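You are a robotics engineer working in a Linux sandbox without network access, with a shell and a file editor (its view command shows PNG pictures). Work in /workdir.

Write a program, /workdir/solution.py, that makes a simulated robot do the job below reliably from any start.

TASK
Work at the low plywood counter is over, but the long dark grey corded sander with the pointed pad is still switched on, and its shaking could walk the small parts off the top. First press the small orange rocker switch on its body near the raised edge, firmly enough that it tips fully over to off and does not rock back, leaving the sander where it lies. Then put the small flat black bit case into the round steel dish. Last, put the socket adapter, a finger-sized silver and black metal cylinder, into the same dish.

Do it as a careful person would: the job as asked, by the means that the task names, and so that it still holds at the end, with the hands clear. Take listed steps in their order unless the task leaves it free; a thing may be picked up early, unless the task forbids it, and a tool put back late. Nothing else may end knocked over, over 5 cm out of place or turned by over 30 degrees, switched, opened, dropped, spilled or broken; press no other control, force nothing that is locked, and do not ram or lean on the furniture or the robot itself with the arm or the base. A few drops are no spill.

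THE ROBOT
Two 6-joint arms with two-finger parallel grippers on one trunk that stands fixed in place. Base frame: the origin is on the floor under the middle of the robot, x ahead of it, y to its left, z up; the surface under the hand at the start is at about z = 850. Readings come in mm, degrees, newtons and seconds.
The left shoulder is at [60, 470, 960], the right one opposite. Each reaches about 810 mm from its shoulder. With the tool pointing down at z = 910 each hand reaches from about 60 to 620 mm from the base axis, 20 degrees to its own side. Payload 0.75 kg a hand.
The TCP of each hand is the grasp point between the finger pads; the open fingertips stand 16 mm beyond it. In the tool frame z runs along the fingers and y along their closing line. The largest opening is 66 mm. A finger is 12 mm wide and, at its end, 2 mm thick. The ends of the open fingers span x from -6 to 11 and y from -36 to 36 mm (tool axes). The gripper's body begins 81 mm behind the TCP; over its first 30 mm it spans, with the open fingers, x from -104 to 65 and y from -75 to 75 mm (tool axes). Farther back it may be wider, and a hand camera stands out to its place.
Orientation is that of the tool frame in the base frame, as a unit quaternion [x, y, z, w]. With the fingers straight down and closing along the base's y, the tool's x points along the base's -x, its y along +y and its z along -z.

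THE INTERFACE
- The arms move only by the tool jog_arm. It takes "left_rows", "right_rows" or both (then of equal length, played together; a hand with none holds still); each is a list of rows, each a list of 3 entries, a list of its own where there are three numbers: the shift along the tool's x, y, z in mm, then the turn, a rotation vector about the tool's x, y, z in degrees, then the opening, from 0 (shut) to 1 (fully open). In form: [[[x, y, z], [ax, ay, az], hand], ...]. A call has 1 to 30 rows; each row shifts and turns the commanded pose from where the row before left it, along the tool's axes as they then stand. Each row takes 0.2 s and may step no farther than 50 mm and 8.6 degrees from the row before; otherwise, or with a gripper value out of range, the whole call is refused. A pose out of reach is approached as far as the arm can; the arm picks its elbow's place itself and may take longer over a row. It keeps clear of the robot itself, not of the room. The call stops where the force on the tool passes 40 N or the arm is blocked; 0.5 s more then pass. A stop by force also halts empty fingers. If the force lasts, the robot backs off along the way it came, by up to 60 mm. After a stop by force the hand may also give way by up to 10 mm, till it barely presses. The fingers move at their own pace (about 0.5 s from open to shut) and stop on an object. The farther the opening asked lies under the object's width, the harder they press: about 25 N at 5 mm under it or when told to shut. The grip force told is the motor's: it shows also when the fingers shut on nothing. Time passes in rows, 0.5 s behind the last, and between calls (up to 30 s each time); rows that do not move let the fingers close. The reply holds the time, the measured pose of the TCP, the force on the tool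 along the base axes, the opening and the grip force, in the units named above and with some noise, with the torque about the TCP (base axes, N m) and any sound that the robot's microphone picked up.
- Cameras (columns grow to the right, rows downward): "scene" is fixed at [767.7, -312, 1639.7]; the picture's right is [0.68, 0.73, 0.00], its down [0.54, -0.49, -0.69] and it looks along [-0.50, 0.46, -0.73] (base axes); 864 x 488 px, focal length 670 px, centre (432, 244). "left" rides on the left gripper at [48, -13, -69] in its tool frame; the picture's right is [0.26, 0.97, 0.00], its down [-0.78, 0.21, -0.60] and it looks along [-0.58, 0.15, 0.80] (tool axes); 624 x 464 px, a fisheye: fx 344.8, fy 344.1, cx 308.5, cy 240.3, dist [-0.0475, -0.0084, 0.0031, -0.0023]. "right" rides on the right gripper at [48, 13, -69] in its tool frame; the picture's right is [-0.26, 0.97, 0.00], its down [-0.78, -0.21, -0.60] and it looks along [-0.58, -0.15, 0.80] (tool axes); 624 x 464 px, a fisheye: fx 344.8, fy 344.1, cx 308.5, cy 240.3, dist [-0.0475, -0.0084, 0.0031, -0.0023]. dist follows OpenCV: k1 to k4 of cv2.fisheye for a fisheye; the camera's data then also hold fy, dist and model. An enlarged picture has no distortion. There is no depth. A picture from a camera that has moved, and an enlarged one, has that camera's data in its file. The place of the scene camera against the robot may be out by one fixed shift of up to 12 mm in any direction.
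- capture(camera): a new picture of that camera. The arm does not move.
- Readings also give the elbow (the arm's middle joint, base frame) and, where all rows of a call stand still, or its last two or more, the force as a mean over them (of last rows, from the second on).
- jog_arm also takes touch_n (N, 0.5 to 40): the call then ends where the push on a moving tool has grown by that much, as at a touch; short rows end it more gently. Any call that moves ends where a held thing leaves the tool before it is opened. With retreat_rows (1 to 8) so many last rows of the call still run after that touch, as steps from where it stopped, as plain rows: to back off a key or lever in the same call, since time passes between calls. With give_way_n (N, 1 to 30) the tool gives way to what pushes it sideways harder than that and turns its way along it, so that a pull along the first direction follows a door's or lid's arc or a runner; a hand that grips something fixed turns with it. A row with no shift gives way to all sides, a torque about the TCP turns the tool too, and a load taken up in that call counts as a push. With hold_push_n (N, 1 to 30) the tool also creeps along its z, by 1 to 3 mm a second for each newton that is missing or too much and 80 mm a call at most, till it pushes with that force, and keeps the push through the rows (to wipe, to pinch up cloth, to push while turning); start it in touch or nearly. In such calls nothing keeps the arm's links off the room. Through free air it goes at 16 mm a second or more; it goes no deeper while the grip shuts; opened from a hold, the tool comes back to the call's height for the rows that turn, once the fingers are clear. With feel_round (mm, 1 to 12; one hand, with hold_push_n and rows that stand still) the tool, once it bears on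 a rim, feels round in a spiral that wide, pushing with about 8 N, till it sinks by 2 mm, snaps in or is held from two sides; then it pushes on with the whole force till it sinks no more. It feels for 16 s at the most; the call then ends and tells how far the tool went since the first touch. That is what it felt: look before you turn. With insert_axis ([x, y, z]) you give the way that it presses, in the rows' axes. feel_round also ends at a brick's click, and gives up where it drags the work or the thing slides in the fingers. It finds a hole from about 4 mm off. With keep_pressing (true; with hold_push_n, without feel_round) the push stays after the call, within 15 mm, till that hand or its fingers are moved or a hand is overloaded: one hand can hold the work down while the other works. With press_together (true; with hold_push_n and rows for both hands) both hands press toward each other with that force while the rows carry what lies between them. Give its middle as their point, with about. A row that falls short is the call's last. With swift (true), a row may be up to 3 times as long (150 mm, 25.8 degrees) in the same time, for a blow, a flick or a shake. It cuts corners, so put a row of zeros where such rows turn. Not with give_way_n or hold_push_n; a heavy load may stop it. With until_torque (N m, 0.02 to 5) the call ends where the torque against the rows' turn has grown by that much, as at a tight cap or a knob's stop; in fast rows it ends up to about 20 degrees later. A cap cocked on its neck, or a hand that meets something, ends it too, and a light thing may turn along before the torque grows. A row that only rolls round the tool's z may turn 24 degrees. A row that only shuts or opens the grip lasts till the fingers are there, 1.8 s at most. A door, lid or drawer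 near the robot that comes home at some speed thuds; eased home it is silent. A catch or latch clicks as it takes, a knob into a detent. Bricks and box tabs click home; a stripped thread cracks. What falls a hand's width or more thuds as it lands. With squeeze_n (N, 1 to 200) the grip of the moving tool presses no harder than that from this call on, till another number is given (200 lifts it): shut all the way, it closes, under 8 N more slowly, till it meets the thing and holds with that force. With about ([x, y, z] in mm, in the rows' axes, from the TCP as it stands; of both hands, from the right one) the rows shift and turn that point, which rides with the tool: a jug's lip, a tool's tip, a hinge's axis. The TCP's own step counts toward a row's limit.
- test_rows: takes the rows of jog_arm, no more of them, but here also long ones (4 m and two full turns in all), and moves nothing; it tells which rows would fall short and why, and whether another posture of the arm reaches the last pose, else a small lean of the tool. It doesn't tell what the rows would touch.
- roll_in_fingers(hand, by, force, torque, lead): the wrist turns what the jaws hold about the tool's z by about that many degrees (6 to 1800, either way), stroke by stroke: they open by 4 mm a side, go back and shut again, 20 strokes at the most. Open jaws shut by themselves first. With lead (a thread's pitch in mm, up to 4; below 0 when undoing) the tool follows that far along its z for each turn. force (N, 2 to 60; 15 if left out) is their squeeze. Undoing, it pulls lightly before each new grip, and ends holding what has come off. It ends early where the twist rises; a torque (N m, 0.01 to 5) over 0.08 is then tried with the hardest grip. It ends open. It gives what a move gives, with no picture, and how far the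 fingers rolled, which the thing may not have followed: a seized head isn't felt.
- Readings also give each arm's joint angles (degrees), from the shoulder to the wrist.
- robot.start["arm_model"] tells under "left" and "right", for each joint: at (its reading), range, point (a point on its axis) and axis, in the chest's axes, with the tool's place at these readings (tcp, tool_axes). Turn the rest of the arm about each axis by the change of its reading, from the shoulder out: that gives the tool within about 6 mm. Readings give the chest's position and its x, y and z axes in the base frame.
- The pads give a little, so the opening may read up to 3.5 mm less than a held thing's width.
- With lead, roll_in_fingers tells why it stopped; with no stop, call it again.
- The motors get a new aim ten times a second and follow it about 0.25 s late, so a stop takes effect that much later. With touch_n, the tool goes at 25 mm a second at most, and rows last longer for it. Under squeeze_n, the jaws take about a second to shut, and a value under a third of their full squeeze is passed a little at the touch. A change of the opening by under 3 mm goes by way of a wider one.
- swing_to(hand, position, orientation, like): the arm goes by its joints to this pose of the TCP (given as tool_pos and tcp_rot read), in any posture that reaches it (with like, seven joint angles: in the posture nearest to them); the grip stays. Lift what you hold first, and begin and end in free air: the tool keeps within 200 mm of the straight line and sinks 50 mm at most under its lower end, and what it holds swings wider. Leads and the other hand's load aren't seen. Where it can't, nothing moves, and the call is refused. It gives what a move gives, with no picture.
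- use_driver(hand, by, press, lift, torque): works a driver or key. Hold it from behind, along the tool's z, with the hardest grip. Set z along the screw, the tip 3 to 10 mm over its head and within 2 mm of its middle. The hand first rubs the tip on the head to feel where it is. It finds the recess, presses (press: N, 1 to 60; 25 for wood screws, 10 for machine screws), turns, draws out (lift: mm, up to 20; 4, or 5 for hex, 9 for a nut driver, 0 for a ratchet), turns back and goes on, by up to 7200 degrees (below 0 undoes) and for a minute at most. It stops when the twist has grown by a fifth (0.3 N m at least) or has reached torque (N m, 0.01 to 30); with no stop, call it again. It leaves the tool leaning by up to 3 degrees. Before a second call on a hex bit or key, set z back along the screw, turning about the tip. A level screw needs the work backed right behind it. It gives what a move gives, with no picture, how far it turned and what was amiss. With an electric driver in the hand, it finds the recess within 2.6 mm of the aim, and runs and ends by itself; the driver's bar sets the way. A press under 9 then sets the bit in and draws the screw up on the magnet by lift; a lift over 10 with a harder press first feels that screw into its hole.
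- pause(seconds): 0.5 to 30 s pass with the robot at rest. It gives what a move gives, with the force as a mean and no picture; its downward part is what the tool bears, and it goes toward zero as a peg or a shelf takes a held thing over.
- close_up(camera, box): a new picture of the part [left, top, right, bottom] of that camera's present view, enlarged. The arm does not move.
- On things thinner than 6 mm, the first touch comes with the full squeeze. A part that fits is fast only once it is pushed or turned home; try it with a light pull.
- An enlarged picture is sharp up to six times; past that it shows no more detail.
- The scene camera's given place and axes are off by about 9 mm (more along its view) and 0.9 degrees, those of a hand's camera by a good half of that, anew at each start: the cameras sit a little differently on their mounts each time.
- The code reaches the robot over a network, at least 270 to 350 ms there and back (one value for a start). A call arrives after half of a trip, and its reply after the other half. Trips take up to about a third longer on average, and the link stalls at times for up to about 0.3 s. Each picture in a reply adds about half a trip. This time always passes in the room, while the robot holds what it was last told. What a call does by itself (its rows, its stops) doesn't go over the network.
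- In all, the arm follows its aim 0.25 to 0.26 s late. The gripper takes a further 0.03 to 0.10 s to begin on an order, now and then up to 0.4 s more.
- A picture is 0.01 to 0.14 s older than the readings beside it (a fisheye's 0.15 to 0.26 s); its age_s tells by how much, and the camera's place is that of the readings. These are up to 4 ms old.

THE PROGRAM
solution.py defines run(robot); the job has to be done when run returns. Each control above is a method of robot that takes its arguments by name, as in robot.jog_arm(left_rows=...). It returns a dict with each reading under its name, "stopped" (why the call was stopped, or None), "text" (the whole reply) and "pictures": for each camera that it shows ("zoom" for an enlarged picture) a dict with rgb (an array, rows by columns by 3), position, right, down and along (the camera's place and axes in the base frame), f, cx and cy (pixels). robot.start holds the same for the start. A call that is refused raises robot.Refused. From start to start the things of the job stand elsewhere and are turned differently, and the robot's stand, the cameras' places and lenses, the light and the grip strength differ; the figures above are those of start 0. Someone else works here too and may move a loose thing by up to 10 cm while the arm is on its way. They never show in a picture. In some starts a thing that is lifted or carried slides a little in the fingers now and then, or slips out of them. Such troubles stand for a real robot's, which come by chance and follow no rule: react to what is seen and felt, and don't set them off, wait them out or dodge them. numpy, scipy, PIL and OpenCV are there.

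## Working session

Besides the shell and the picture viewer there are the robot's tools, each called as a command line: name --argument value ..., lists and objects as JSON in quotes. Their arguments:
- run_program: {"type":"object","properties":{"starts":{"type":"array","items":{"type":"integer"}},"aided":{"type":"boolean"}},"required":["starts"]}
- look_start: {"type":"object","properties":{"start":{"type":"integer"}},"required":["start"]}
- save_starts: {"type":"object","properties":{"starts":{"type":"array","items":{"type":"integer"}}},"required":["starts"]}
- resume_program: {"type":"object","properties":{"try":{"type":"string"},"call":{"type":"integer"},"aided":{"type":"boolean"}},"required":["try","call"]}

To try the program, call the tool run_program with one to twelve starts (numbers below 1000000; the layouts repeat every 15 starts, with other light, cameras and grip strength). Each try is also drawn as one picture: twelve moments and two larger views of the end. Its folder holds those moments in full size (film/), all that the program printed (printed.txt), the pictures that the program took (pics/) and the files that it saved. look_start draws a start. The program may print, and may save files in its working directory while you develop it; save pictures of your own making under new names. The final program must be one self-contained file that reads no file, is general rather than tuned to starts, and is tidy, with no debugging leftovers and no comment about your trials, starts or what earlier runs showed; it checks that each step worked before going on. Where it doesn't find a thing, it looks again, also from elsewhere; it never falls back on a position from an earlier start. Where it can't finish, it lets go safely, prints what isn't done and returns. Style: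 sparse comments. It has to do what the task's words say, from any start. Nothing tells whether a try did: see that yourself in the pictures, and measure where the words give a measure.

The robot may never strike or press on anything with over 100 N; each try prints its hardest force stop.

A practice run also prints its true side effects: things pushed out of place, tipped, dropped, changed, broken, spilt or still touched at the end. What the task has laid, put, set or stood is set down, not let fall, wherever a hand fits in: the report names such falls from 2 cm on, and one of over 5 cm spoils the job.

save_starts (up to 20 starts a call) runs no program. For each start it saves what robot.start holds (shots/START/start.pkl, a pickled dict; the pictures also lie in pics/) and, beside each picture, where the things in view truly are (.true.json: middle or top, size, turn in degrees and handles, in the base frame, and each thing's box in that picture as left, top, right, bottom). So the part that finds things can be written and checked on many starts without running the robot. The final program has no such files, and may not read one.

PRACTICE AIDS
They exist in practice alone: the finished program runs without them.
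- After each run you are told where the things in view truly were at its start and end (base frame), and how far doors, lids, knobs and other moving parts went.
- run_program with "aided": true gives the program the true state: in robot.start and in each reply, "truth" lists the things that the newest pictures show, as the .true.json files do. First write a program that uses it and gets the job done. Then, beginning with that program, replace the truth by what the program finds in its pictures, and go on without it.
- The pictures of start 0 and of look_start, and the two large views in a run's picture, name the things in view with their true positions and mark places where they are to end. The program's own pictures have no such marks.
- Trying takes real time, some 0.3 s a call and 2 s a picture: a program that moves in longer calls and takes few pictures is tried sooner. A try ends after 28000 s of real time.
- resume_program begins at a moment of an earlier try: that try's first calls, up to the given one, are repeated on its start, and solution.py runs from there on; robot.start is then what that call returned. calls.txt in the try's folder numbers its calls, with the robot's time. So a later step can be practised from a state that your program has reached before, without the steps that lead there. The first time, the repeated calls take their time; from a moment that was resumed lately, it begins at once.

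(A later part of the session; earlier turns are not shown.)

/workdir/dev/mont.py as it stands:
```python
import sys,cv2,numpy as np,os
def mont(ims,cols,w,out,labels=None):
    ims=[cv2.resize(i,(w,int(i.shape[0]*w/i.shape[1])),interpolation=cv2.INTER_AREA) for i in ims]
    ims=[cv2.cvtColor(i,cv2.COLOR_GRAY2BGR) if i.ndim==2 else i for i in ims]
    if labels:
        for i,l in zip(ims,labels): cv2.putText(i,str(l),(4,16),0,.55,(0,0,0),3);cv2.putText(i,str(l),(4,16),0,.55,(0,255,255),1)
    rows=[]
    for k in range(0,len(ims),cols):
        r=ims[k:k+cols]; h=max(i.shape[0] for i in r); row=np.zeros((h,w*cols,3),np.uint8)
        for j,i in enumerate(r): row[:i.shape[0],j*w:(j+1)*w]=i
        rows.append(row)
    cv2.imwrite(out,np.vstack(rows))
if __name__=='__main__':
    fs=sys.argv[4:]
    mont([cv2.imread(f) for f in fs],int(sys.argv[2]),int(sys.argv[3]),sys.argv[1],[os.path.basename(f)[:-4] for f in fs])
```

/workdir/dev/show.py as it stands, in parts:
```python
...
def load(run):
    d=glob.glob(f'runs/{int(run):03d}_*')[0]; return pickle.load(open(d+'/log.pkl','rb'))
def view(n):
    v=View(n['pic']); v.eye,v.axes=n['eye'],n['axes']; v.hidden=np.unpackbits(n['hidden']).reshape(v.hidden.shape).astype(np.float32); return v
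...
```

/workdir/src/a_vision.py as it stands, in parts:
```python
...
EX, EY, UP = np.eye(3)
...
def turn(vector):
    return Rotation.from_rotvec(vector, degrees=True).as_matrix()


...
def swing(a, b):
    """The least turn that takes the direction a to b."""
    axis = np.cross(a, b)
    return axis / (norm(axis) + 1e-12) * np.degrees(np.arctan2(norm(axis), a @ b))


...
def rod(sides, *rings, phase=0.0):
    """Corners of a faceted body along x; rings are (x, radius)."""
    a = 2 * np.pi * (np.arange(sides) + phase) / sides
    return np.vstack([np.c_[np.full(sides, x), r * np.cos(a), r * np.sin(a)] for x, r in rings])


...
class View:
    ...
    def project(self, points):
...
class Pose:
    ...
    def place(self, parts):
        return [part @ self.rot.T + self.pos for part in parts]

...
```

run_program --starts '[8,0,11]' --aided true

```text
start 8: the program crashed; ended at 46 s after 30 calls; force stops 0; side effects: none; picture: runs/007_start8/film.png
truly, at the start (base frame, mm): detail sander switch middle [531.0, 170.0, 899.0], turned to 30.0 degrees (shut 0.0, open 30.0); bit case middle [526.0, -60.0, 858.0], turned -96.0 degrees; steel parts dish middle [306.0, 57.0, 871.0], turned 63.0 degrees; socket adapter middle [346.0, -235.0, 861.0], turned -24.0 degrees; detail sander middle [500.0, 165.0, 883.0], turned -90.0 degrees; digital level power button middle [550.0, -373.0, 906.0], slid to -0.0 (shut 0.0, open 4.0)
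truly, at the end (base frame, mm): detail sander switch middle [533.0, 170.0, 894.0], turned to -0.0 degrees (shut 0.0, open 30.0); bit case middle [526.0, -60.0, 858.0], turned -96.0 degrees; steel parts dish middle [306.0, 57.0, 871.0], turned 63.0 degrees; socket adapter middle [346.0, -235.0, 861.0], turned -24.0 degrees; digital level middle [550.0, -450.0, 875.0], turned -90.0 degrees; digital level power button middle [550.0, -373.0, 906.0], slid to -0.0 (shut 0.0, open 4.0); pine cleat middle [520.0, -760.0, 869.0], turned -90.0 degrees; laser measure measure button middle [625.0, -386.0, 884.0], slid to -0.0 (shut 0.0, open 4.0); laser measure middle [625.0, -400.0, 864.0], turned -90.0 degrees; laser measure power button middle [625.0, -362.0, 884.0], slid to -0.0 (shut 0.0, open 4.0); old batten middle [610.0, -760.0, 869.0], turned -90.0 degrees; detail sander middle [500.0, 165.0, 883.0], turned -90.0 degrees
truly, parts that move: detail sander switch turns from 0 (shut) to 30 (open) degrees: 30 at the start, -0 to 30 on the way, -0 at the end; digital level power button slides from 0 (shut) to 4 (open) mm: -0 at the start, -0 to -0 on the way, -0 at the end; laser measure measure button slides from 0 (shut) to 4 (open) mm: -0 at the start, -0 to -0 on the way, -0 at the end; laser measure power button slides from 0 (shut) to 4 (open) mm: -0 at the start, -0 to -0 on the way, -0 at the end
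Traceback (most recent call last):
  File "solution.py", line 875, in run
    try: _run(REC)
         ~~~~^^^^^
  File "solution.py", line 871, in <lambda>
    _run=globals().get('run') or (lambda r:Job(r).do())
                                           ~~~~~~~~~^^
  File "solution.py", line 836, in do
    self.put_in_dish(CASE)
    ~~~~~~~~~~~~~~~~^^^^^^
  File "solution.py", line 802, in put_in_dish
    plan = self.plan(thing)
  File "solution.py", line 772, in plan
    raise Setback(f"no hand can take the {thing.name} to the dish")
<run_path>.Setback: no hand can take the bit case to the dish

start 0: the program crashed; ended at 104 s after 64 calls; force stops 0; side effects: none; picture: runs/007_start0/film.png
truly, at the start (base frame, mm): detail sander switch middle [531.0, 220.0, 899.0], turned to 30.0 degrees (shut 0.0, open 30.0); bit case middle [383.0, -48.0, 858.0], turned 164.0 degrees; steel parts dish middle [344.0, 142.0, 871.0], turned 107.0 degrees; socket adapter middle [214.0, -97.0, 861.0], turned -98.0 degrees; detail sander middle [500.0, 215.0, 883.0], turned -90.0 degrees; laser measure power button middle [570.0, -266.0, 884.0], slid to -0.0 (shut 0.0, open 4.0); laser measure measure button middle [570.0, -290.0, 884.0], slid to -0.0 (shut 0.0, open 4.0); digital level middle [495.0, -354.0, 875.0], turned -90.0 degrees; laser measure middle [570.0, -304.0, 864.0], turned -90.0 degrees
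truly, at the end (base frame, mm): detail sander switch middle [533.0, 220.0, 894.0], turned to -0.0 degrees (shut 0.0, open 30.0); bit case middle [331.0, 145.0, 872.0], turned 66.0 degrees; steel parts dish middle [344.0, 142.0, 871.0], turned 107.0 degrees; socket adapter middle [263.0, -156.0, 860.0], turned -74.0 degrees; pine cleat first screw middle [520.0, -675.0, 900.0], slid to 0.0 (shut 0.0, open 20.0); digital level middle [495.0, -354.0, 875.0], turned -90.0 degrees; digital level power button middle [495.0, -277.0, 906.0], slid to -0.0 (shut 0.0, open 4.0); pine cleat middle [520.0, -710.0, 869.0], turned -90.0 degrees; laser measure middle [570.0, -304.0, 864.0], turned -90.0 degrees; old batten middle [610.0, -710.0, 869.0], turned -90.0 degrees; detail sander middle [500.0, 215.0, 883.0], turned -90.0 degrees
truly, parts that move: detail sander switch turns from 0 (shut) to 30 (open) degrees: 30 at the start, -0 to 30 on the way, -0 at the end; laser measure power button slides from 0 (shut) to 4 (open) mm: -0 at the start, -0 to -0 on the way, -0 at the end; laser measure measure button slides from 0 (shut) to 4 (open) mm: -0 at the start, -0 to -0 on the way, -0 at the end; digital level power button slides from 0 (shut) to 4 (open) mm: -0 at the start, -0 to -0 on the way, -0 at the end; moisture meter power button slides from 0 (shut) to 4 (open) mm: -0 at the start, -0 to -0 on the way, -0 at the end; pine cleat first screw slides from 0 (shut) to 20 (open) mm: 0 at the start, 0 to 0 on the way, 0 at the end
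Traceback (most recent call last):
  File "solution.py", line 875, in run
    try: _run(REC)
         ~~~~^^^^^
  File "solution.py", line 871, in <lambda>
    _run=globals().get('run') or (lambda r:Job(r).do())
                                           ~~~~~~~~~^^
  File "solution.py", line 837, in do
    self.put_in_dish(ADAPTER)
    ~~~~~~~~~~~~~~~~^^^^^^^^^
  File "solution.py", line 805, in put_in_dish
    held, ground = self.pick(thing, plan)
                   ~~~~~~~~~^^^^^^^^^^^^^
  File "solution.py", line 780, in pick
    raise Setback(f"the {thing.name} has moved")
<run_path>.Setback: the socket adapter has moved

start 11: the program crashed; ended at 93 s after 62 calls; force stops 0; side effects: none; picture: runs/007_start11/film.png
truly, at the start (base frame, mm): detail sander switch middle [531.0, 170.0, 899.0], turned to 30.0 degrees (shut 0.0, open 30.0); bit case middle [427.0, -191.0, 858.0], turned 33.0 degrees; steel parts dish middle [341.0, -11.0, 871.0], turned 45.0 degrees; socket adapter middle [380.0, -282.0, 861.0], turned -48.0 degrees; digital level power button middle [527.0, -373.0, 906.0], slid to -0.0 (shut 0.0, open 4.0); laser measure power button middle [602.0, -362.0, 884.0], slid to -0.0 (shut 0.0, open 4.0); laser measure measure button middle [602.0, -386.0, 884.0], slid to -0.0 (shut 0.0, open 4.0); digital level middle [527.0, -450.0, 875.0], turned -90.0 degrees; detail sander middle [500.0, 165.0, 883.0], turned -90.0 degrees; laser measure middle [602.0, -400.0, 864.0], turned -90.0 degrees
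truly, at the end (base frame, mm): detail sander switch middle [533.0, 170.0, 894.0], turned to -0.0 degrees (shut 0.0, open 30.0); bit case middle [348.0, 2.0, 872.0], turned 127.0 degrees; steel parts dish middle [341.0, -11.0, 871.0], turned 45.0 degrees; socket adapter middle [380.0, -282.0, 861.0], turned -48.0 degrees; digital level power button middle [527.0, -373.0, 906.0], slid to -0.0 (shut 0.0, open 4.0); digital level middle [527.0, -450.0, 875.0], turned -90.0 degrees; laser measure power button middle [602.0, -362.0, 884.0], slid to -0.0 (shut 0.0, open 4.0); laser measure measure button middle [602.0, -386.0, 884.0], slid to -0.0 (shut 0.0, open 4.0); laser measure middle [602.0, -400.0, 864.0], turned -90.0 degrees; moisture meter middle [682.0, -407.0, 863.0], turned -90.0 degrees; detail sander middle [500.0, 165.0, 883.0], turned -90.0 degrees; screw gun middle [780.0, -408.0, 983.0], turned -90.0 degrees; screw gun direction switch middle [780.0, -416.0, 1014.0], slid to 0.0 (shut -4.0, open 4.0); screw gun trigger middle [780.0, -436.0, 994.0], slid to -0.0 (shut 0.0, open 7.0)
truly, parts that move: detail sander switch turns from 0 (shut) to 30 (open) degrees: 30 at the start, -0 to 30 on the way, -0 at the end; digital level power button slides from 0 (shut) to 4 (open) mm: -0 at the start, -0 to -0 on the way, -0 at the end; laser measure power button slides from 0 (shut) to 4 (open) mm: -0 at the start, -0 to -0 on the way, -0 at the end; laser measure measure button slides from 0 (shut) to 4 (open) mm: -0 at the start, -0 to -0 on the way, -0 at the end; pine cleat first screw slides from 0 (shut) to 20 (open) mm: 0 at the start, 0 to 0 on the way, 0 at the end; pine cleat second screw slides from 0 (shut) to 20 (open) mm: 0 at the start, 0 to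 0 on the way, 0 at the end; moisture meter power button slides from 0 (shut) to 4 (open) mm: -0 at the start, -0 to -0 on the way, -0 at the end; screw gun direction switch slides from -4 (shut) to 4 (open) mm: 0 at the start, 0 to 0 on the way, 0 at the end
Traceback (most recent call last):
  File "solution.py", line 875, in run
    try: _run(REC)
         ~~~~^^^^^
  File "solution.py", line 871, in <lambda>
    _run=globals().get('run') or (lambda r:Job(r).do())
                                           ~~~~~~~~~^^
  File "solution.py", line 837, in do
    self.put_in_dish(ADAPTER)
    ~~~~~~~~~~~~~~~~^^^^^^^^^
  File "solution.py", line 805, in put_in_dish
    held, ground = self.pick(thing, plan)
                   ~~~~~~~~~^^^^^^^^^^^^^
  File "solution.py", line 776, in pick
    place = self.visit(arm, thing, (self.places[thing] @ hold).rot)
  File "solution.py", line 677, in visit
    return self.sight(arm, thing)
           ~~~~~~~~~~^^^^^^^^^^^^
  File "solution.py", line 664, in sight
    raise Setback(f"the {thing.name} is not where it was seen")
<run_path>.Setback: the socket adapter is not where it was seen
```

```bash
cd /workdir; grep -v ' tip ' runs/007_start8/trace.txt; echo; sed -n '/# plan/,$p' runs/007_start0/trace.txt; echo; grep -v ' tip ' runs/007_start11/trace.txt; sed -i "s|d=glob.glob(f'runs/{int(run):03d}_\*')\[0\]|r,_,st=str(run).partition('.'); d=glob.glob(f'runs/{int(r):03d}_start{st or chr(42)}')[0]|" dev/show.py; python3 dev/show.py 7.0,7.11 sight held dish
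```

```text
0 # spot sander [512.2 152.3 883.5] -90.24 0.71
0 # spot bit case [538.4 -68.1 858. ] 84.67 1.0
0 # spot dish [317.6  48.2 871. ] -0.67 0.85
0 # spot socket adapter [ 358.1 -245.1  861. ] -25.57 0.82
4 # sight dish [294.9  69.5 869.4] -1.81 0.86 0.88 [ 0.3 -4.4  0. ]
4 # tilt left [ 3.9 -2.   0. ] [306.   70.3 870. ] [array([ 4.8, -7. , -0.5])]
6 # sight sander [500.4 169.8 883.2] -90.45 0.84 0.88 [ 0.4  0.2 -0. ]
10 # rocker 41.0 [521.6 180.5 889.2] 1.0
16 # rocker 41.0 [522.  180.1 890.5] 1.0
19    EVENT click None
26 # rocker 41.0 [525.  180.  883.5] 1.0
26 # rocker 11.0 [522. 180. 890.] 1.0
30 # relay [ 290. -140.  850.] 81.97 661.14

21 # plan left [ 22.2  -6.6 -52.1] [332.8 149.2 859.7] 65.12 True
22 l tip [533.3 218.9 958.6] e [-1.7 -0.9 -1.9] lead [-1.8 -1. ] F [  0.   2. -10.] w 0.0 
23 l tip [302.9 -22.2 964.6] e [ 1.3 -1.4  9.5] lead [-0.1  0.6] F [-6. 18. -4.] w 65.6 
24 l tip [302.9 -22.2 964.6] e [ 0.8 -1.9  0.5] lead [0.3 0.9] F [ 1. -4.  7.] w 65.6 
25 # sight bit case [383.9 -48.  855.5] 164.01 1.0 1.0 [-0.  0.  0.]
25 # tilt left [-1.4  0.5  0. ] [383.9 -48.  855.4] [array([ 2.6, -1.3,  2.3])]
26 l tip [357.5 -40.5 958.9] e [-0.9 -0.2 -5.2] lead [0.1 0. ] F [-12.  26.  -7.] w 65.6 
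27 l tip [357.5 -40.5 892.5] e [ 1.2 -0.3 -1.1] lead [0.2 0.9] F [ 2. -6.  6.] w 65.6 
28 # sight bit case [383.8 -48.6 857.1] 163.75 0.98 1.0 [ 0.1  0.2 -0. ]
28 # tilt left [-1.5  0.7  0. ] [383.7 -48.5 857. ] [array([ 2.6, -1.1,  2.6])]
29 l tip [383.7 -48.5 873.5] e [-1.2  0.9 -4.6] lead [ 0.4 -0.4] F [-12.  25.  -1.] w 61.6 
30 l tip [383.7 -48.5 873.5] e [ 0.1  0.6 -2.3] lead [-1.5 -0.1] F [-5. 10. -6.] w 61.6 
31 l tip [383.7 -48.5 873.5] e [ 0.4  0.1 -1.7] lead [-1.8  0.7] F [  6. -15.  -2.] w 61.6 
32 l tip [383.7 -48.5 865.7] e [ 1.3 -0.4  3.1] lead [-0.8  1. ] F [  7. -14.   4.] w 61.6 
33 l tip [383.7 -48.5 861.2] e [-1.2  0.4 -4.8] lead [0.3 0.7] F [ 3. -5.  5.] w 61.6 
34 l tip [383.7 -48.5 853.5] e [-0.7  0.4 -1. ] lead [0.3 1.2] F [-7. 14.  6.] w 61.4 
35    TRUE bit case [383.0, -49.0, 858.0] 164.0 0
36    TRUE bit case [382.0, -46.0, 862.0] 164.0 1
36 l tip [382.5 -49.9 867.4] e [ -1.2   2.7 -11.3] lead [-2. -0.] F [-4.  8. -7.] w 39.4 
37    TRUE bit case [384.0, -48.0, 869.0] 164.0 0
37 l tip [382.5 -49.9 867.4] e [ 1.   0.5 -4.1] lead [-2.5 -0.4] F [  6. -11.  -7.] w 39.4 
38    TRUE bit case [384.0, -49.0, 869.0] 164.0 0
38 # held [ 0.2  0.3 10.8] [ 1.2  0.  12.1] 1.0 0.77
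39    TRUE bit case [383.0, -47.0, 912.0] 164.0 0
39 l tip [383.5 -49.3 906.4] e [-1.2  1.  -0.1] lead [-2.2 -1.1] F [ -1.   2. -10.] w 39.4 
40    TRUE bit case [340.0, 123.0, 920.0] 76.0 3
41    TRUE bit case [335.0, 146.0, 921.0] 65.0 2
41 l tip [333.1 149.8 906.4] e [ 1.4 -1.9  7.3] lead [-1.5  0.2] F [ 13. -12.  -4.] w 39.4 
42    TRUE bit case [334.0, 148.0, 917.0] 65.0 2
42 l tip [333.1 149.8 906.4] e [0.5 0.2 3.1] lead [0.7 0.4] F [ 2. -2.  6.] w 39.4 
43    TRUE bit case [334.0, 149.0, 917.0] 66.0 2
43 # dish [341.6 142.7 868.9] 0.72 0.4 [ 0.2 -1.2  0. ]
44    TRUE bit case [332.0, 148.0, 914.0] 65.0 1
44 l tip [330.1 148.8 906.4] e [ 1.2  1.  -0.1] lead [0.6 0.5] F [ 2. -0.  5.] w 39.4 
45    TRUE bit case [330.0, 148.0, 904.0] 66.0 2
45 l tip [330.1 148.8 897.4] e [-0.6  0.5 -1. ] lead [0.6 0.3] F [2. 0. 5.] w 39.4 
46    TRUE bit case [330.0, 145.0, 896.0] 65.0 2
46 l tip [330.1 148.8 887.7] e [-0.5 -2.1  0.5] lead [0.5 0.6] F [ 3. -2.  5.] w 39.4 
47    TRUE bit case [330.0, 148.0, 886.0] 65.0 1
47 l tip [330.1 148.8 879.4] e [-1.   0.4 -0.6] lead [0.6 0.4] F [ 2. -2.  5.] w 39.4 
48    TRUE bit case [331.0, 147.0, 878.0] 65.0 2
48 l tip [330.1 148.8 870.2] e [ 0.2 -0.6  0.2] lead [0.5 0.6] F [ 3. -2.  6.] w 39.4 
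49    TRUE bit case [331.0, 146.0, 873.0] 65.0 2
49 l tip [330.1 148.8 861.7] e [ 0.4 -1.4  3.4] lead [0.9 0.7] F [ 5. -1. 13.] w 39.4 
50    TRUE bit case [331.0, 145.0, 872.0] 66.0 2
50 l tip [330.1 148.8 858.2] e [ 0.8 -1.7  6.7] lead [1.7 0.9] F [ 6.  0. 21.] w 39.4 
50 # borne True [ 0.8 -1.7 10.6]
52    TRUE bit case [331.0, 145.0, 872.0] 66.0 0
53 l tip [331.3 146.5 958.9] e [ -0.3   1.6 -14.6] lead [-1.5 -0.6] F [-0. -1. -8.] w 48.4 
54 l tip [330.8 148.5 958.9] e [-0.6  0.7  0.9] lead [-1.3 -0.7] F [ -0.   0. -10.] w 48.4 
55 l tip [385.6 235.3 965.9] e [-1.1 -0.7  3.8] lead [ 0.8 -0.6] F [-16.   5.  -5.] w 66.0 
56 # sight dish [340.  140.8 867.7] -3.43 0.83 0.86 [ 0.2 -1.7  0. ]
56 # tilt left [-0.3 -0.6  0. ] [343.5 141.3 866. ] [array([ 2.6, -1.1,  2.6])]
58 l tip [ 296.4  517.  1044. ] e [-1.1  0.  -1.5] lead [-1.  -0.6] F [ 5.  0. -5.] w 66.0 
59 # spot socket adapter [208.  -93.4 861. ] -98.22 0.52
59 # plan left [ -1.7 -11.7 -55.8] [370.7 128.7 859. ] -114.88 True
60 l tip [216.1 -37.6 981.9] e [ 0.5  1.6 -0.2] lead [ 0.7 -0.6] F [-7. 22. -8.] w 66.0 
61 # sight socket adapter [217.3 -99.2 857.2] -97.28 0.78 1.0 [-0.2  0.2  0. ]
62 l tip [219.7 -80.2 958.6] e [ 0.5 -0.4 -2.2] lead [-0.1  0.4] F [-9. 29. -7.] w 66.0 
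63    TRUE socket adapter [248.0, -134.0, 860.0] -79.0 23
63 l tip [219.7 -80.2 899.2] e [-0.7 -1.2 -0.8] lead [0.4 0.6] F [ 2. -5.  6.] w 66.0 
64    TRUE socket adapter [263.0, -156.0, 860.0] -74.0 22
64 # sight socket adapter [ 255.  -143.1  855.6] -74.95 0.98 1.0 [ 1.1  0.2 -0. ]

0 # spot sander [495.1 162.2 883.5] -89.82 0.69
0 # spot bit case [ 425.2 -194.1  858. ] 33.39 1.0
0 # spot dish [338.  -14.8 871. ] 0.04 0.84
0 # spot socket adapter [ 379.3 -285.3  861. ] -46.93 0.79
3 # sight sander [498.1 166.2 879.5] -96.14 0.85 0.81 [-0.4  0.4  0. ]
7 # rocker 41.0 [522.4 178.9 887.7] 1.0
13 # rocker 41.0 [522.2 178.3 887.8] 0.93
17    EVENT click None
20    TRUE detail sander [500.0, 165.0, 884.0] -90.0 0
21    TRUE detail sander [500.0, 165.0, 883.0] -90.0 0
24 # rocker 41.0 [525.3 178.7 881.6] 0.98
24 # rocker 11.0 [522.4 179.1 888.1] 1.0
24 # plan right [  0.   0. -57.] [349.2  -8.3 861. ] 119.83 True
29 # sight bit case [ 413.  -180.1  855.9] 27.71 0.93 1.0 [-0.3 -0.7  0. ]
29 # tilt right [-0.6 -0.4  0. ] [ 414.8 -180.8  855.9] [array([-1.4, -5.3, -1.9])]
32 # sight bit case [ 419.4 -190.8  852.9] 27.56 0.73 1.0 [-1.2  1.8  0. ]
38    TRUE bit case [425.0, -188.0, 858.0] 34.0 0
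39    TRUE bit case [424.0, -190.0, 867.0] 34.0 1
40    TRUE bit case [425.0, -189.0, 874.0] 34.0 0
41    TRUE bit case [426.0, -188.0, 874.0] 34.0 0
41 # held [ 3.4  0.1 13.5] [ 5.5  0.  19.3] 0.89 0.79
42    TRUE bit case [426.0, -188.0, 913.0] 33.0 0
43    TRUE bit case [352.0, -1.0, 917.0] 123.0 7
44    TRUE bit case [351.0, -2.0, 909.0] 124.0 8
45 # dish [333.5 -10.9 874.3] 0.94 0.51 [-2.2 -3.7  0. ]
46    TRUE bit case [348.0, 1.0, 908.0] 124.0 7
47    TRUE bit case [347.0, 0.0, 905.0] 123.0 8
48    TRUE bit case [346.0, 1.0, 909.0] 124.0 8
49    TRUE bit case [348.0, 2.0, 902.0] 124.0 8
50    TRUE bit case [345.0, 1.0, 890.0] 124.0 8
51    TRUE bit case [346.0, 2.0, 879.0] 124.0 7
52    TRUE bit case [348.0, 1.0, 872.0] 126.0 0
53    TRUE bit case [348.0, 2.0, 872.0] 127.0 0
53 # borne True [ 1.  -0.3  2.5]
59 # sight dish [328.9  -4.9 878.2] 1.3 0.82 0.85 [-3.7 -4.4  0. ]
59 # tilt right [-6.4  0.   0. ] [339.7 -13.9 873.3] [array([ 0. , -5.3, -0.6])]
59 # plan right [  0.   0. -57.] [313.7 -28.8 866.3] 119.83 True
62 # sight socket adapter [ 359.6 -259.5  869.9] -52.58 0.0 1.0 [ 0.3  0.2 -0. ]
16
```

View /workdir/dev/v.png

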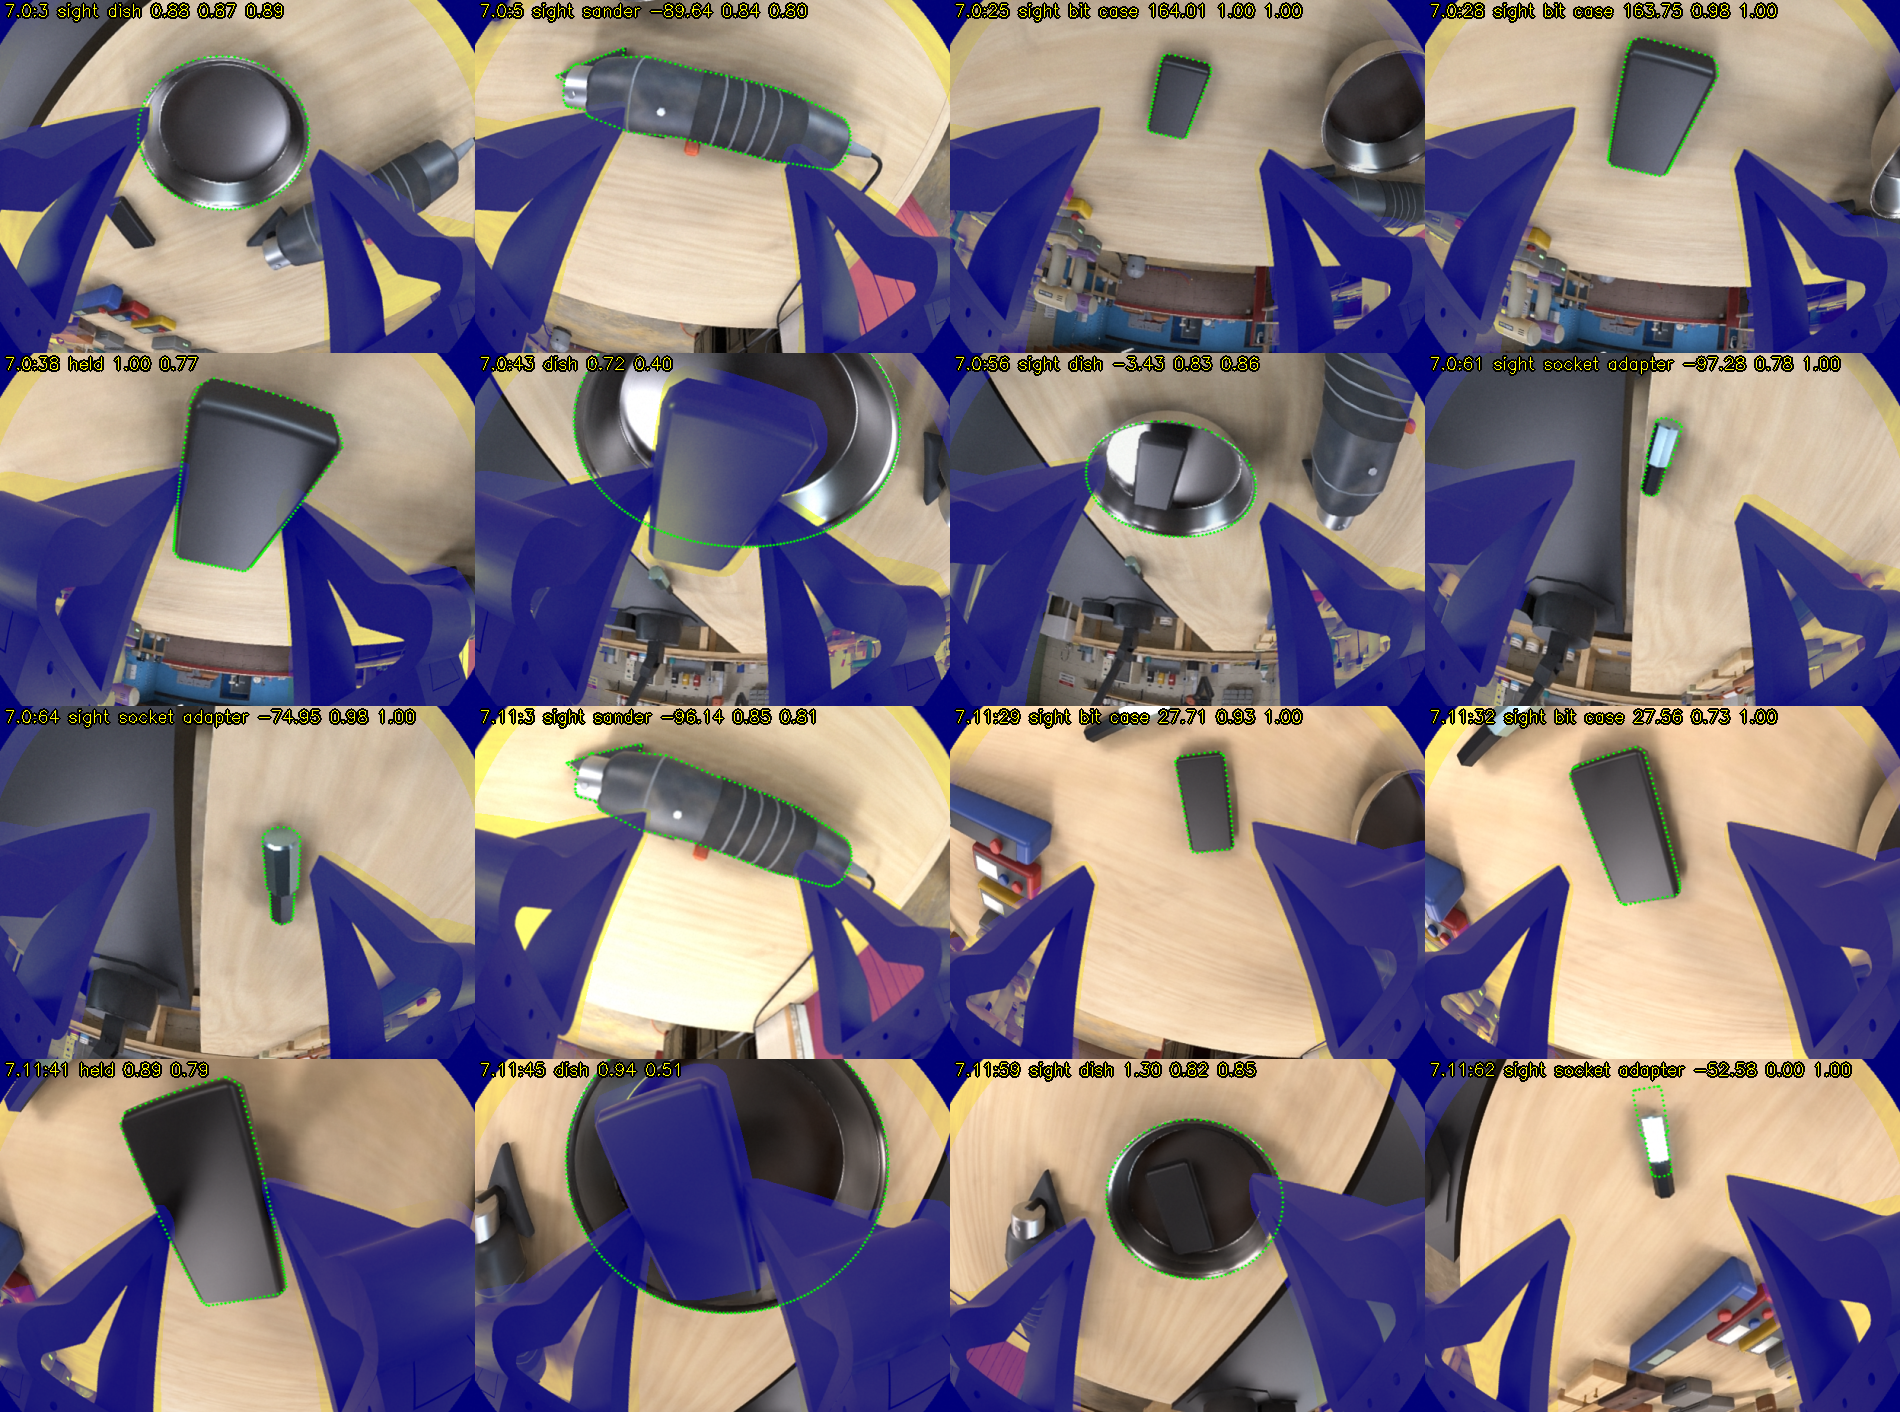

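```bash
cd /workdir; cat > dev/d1.py <<'E'
from show import *
ims=[]
for run,i in(('7.0',3),('7.0',56),('7.11',59),('7.8',4)):
    n=[n for n in load(run)[1] if n['i']==i][0]; v=view(n); P=n['parts'][0]; c=P.mean(0); nz=np.linalg.svd(P-c)[2][2]; nz*=np.sign(nz[2]); p=Pose(c,turn(swing(UP,nz)))
    u=v.project(c).astype(int); K=3
    im=cv2.resize((255*(v.rgb[...,::-1]/255.)**.6).astype(np.uint8),None,fx=K,fy=K,interpolation=cv2.INTER_CUBIC)
    for z,r,col in((-7,57,(0,255,0)),(21,75,(0,0,255)),(21,71,(255,255,0))):
        for q in v.project(p.place([rod(72,(z,r))[:,::-1]])[0]): cv2.circle(im,tuple(((q+.5)*K).astype(int)),1,col,-1)
    ims.append(cv2.getRectSubPix(im,(800,700),tuple(map(float,u*K))))
mont(ims,2,800,'dev/v.png')
E
python3 dev/d1.py
```

```text
(no output)
```

View /workdir/dev/v.png

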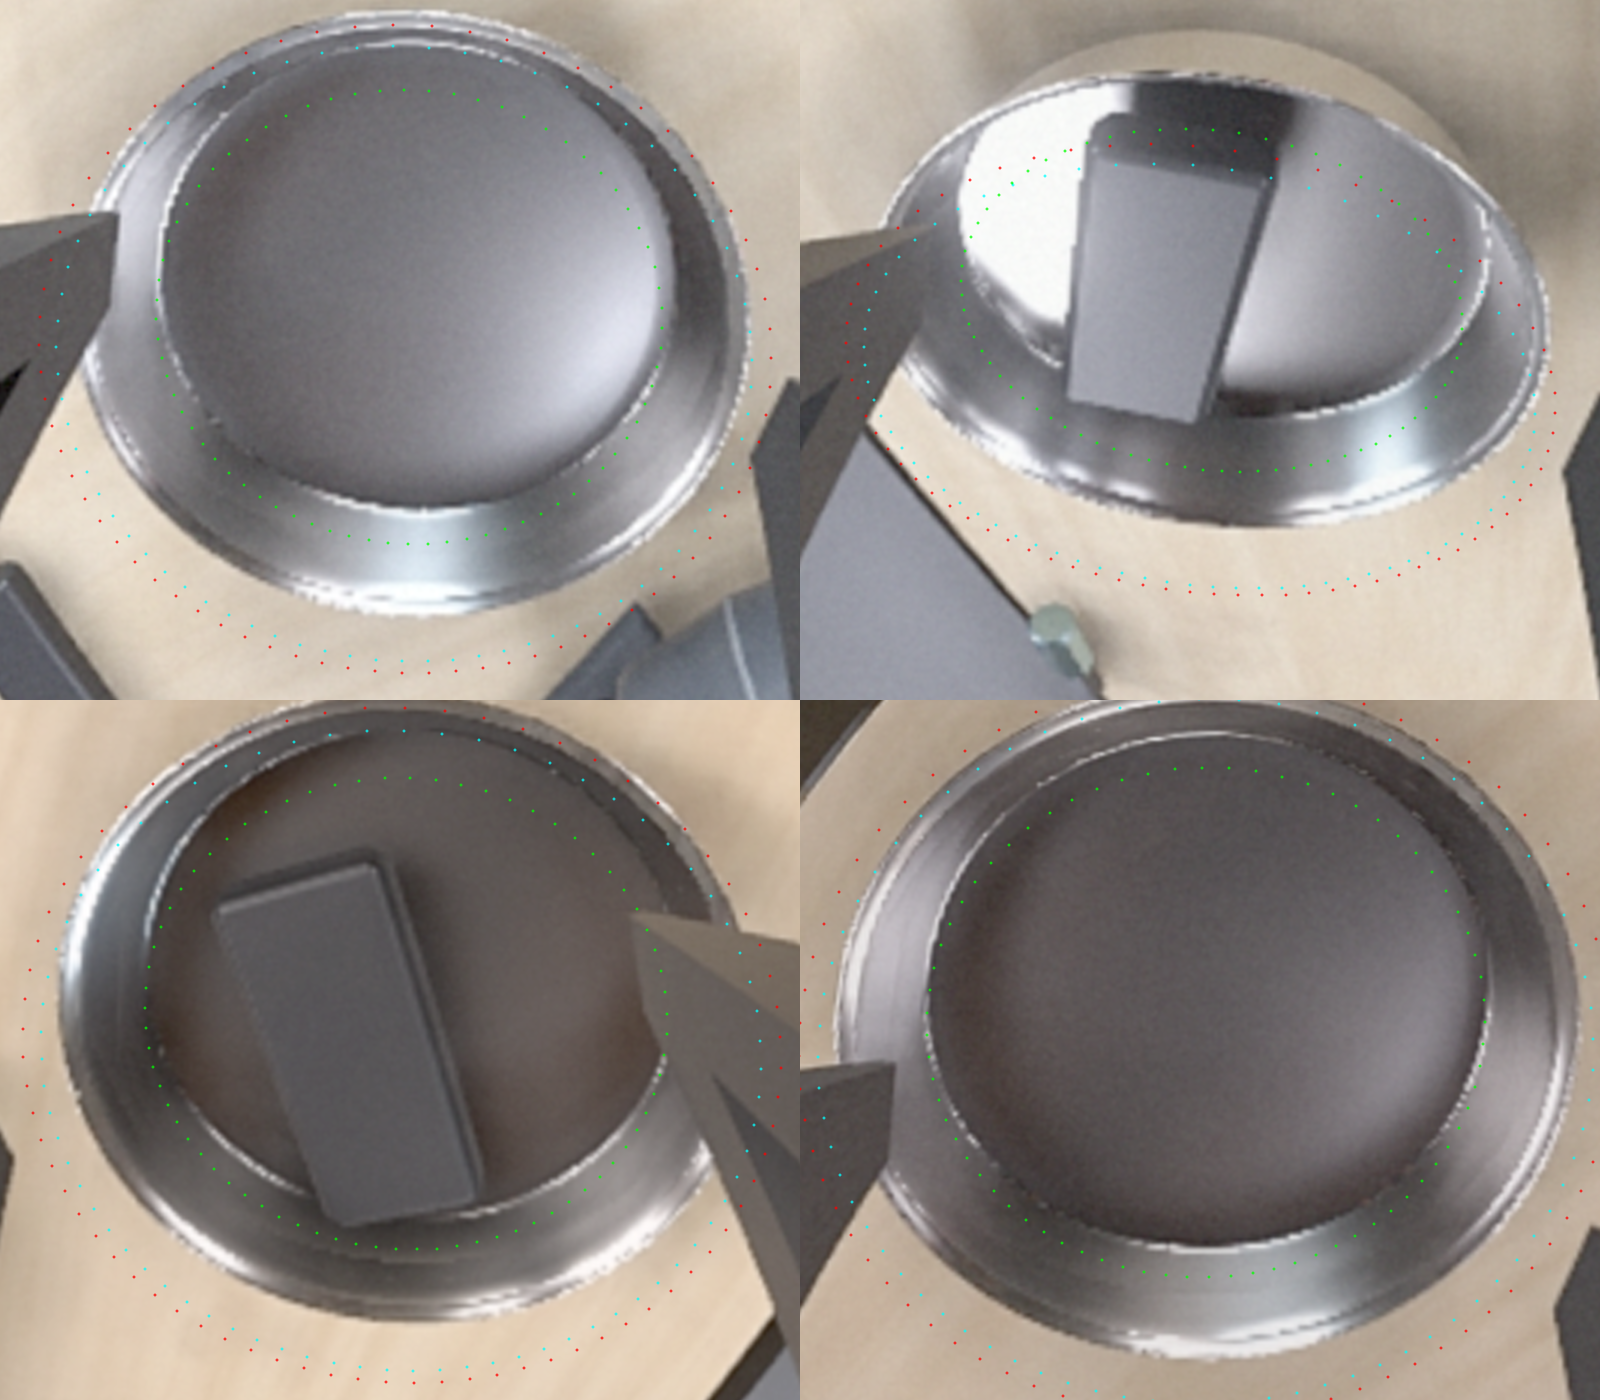

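```bash
cd /workdir; sed -i 's/p=Pose(c,turn/p=Pose(c-21*nz,turn/; s/(-7,57,(0,255,0))/(-7,60,(0,255,0)),(-16,62,(255,0,255))/; s/,2,800,/,2,640,/; s/,1,col,-1/,2,col,-1/' dev/d1.py; python3 dev/d1.py
```

```text
(no output)
```

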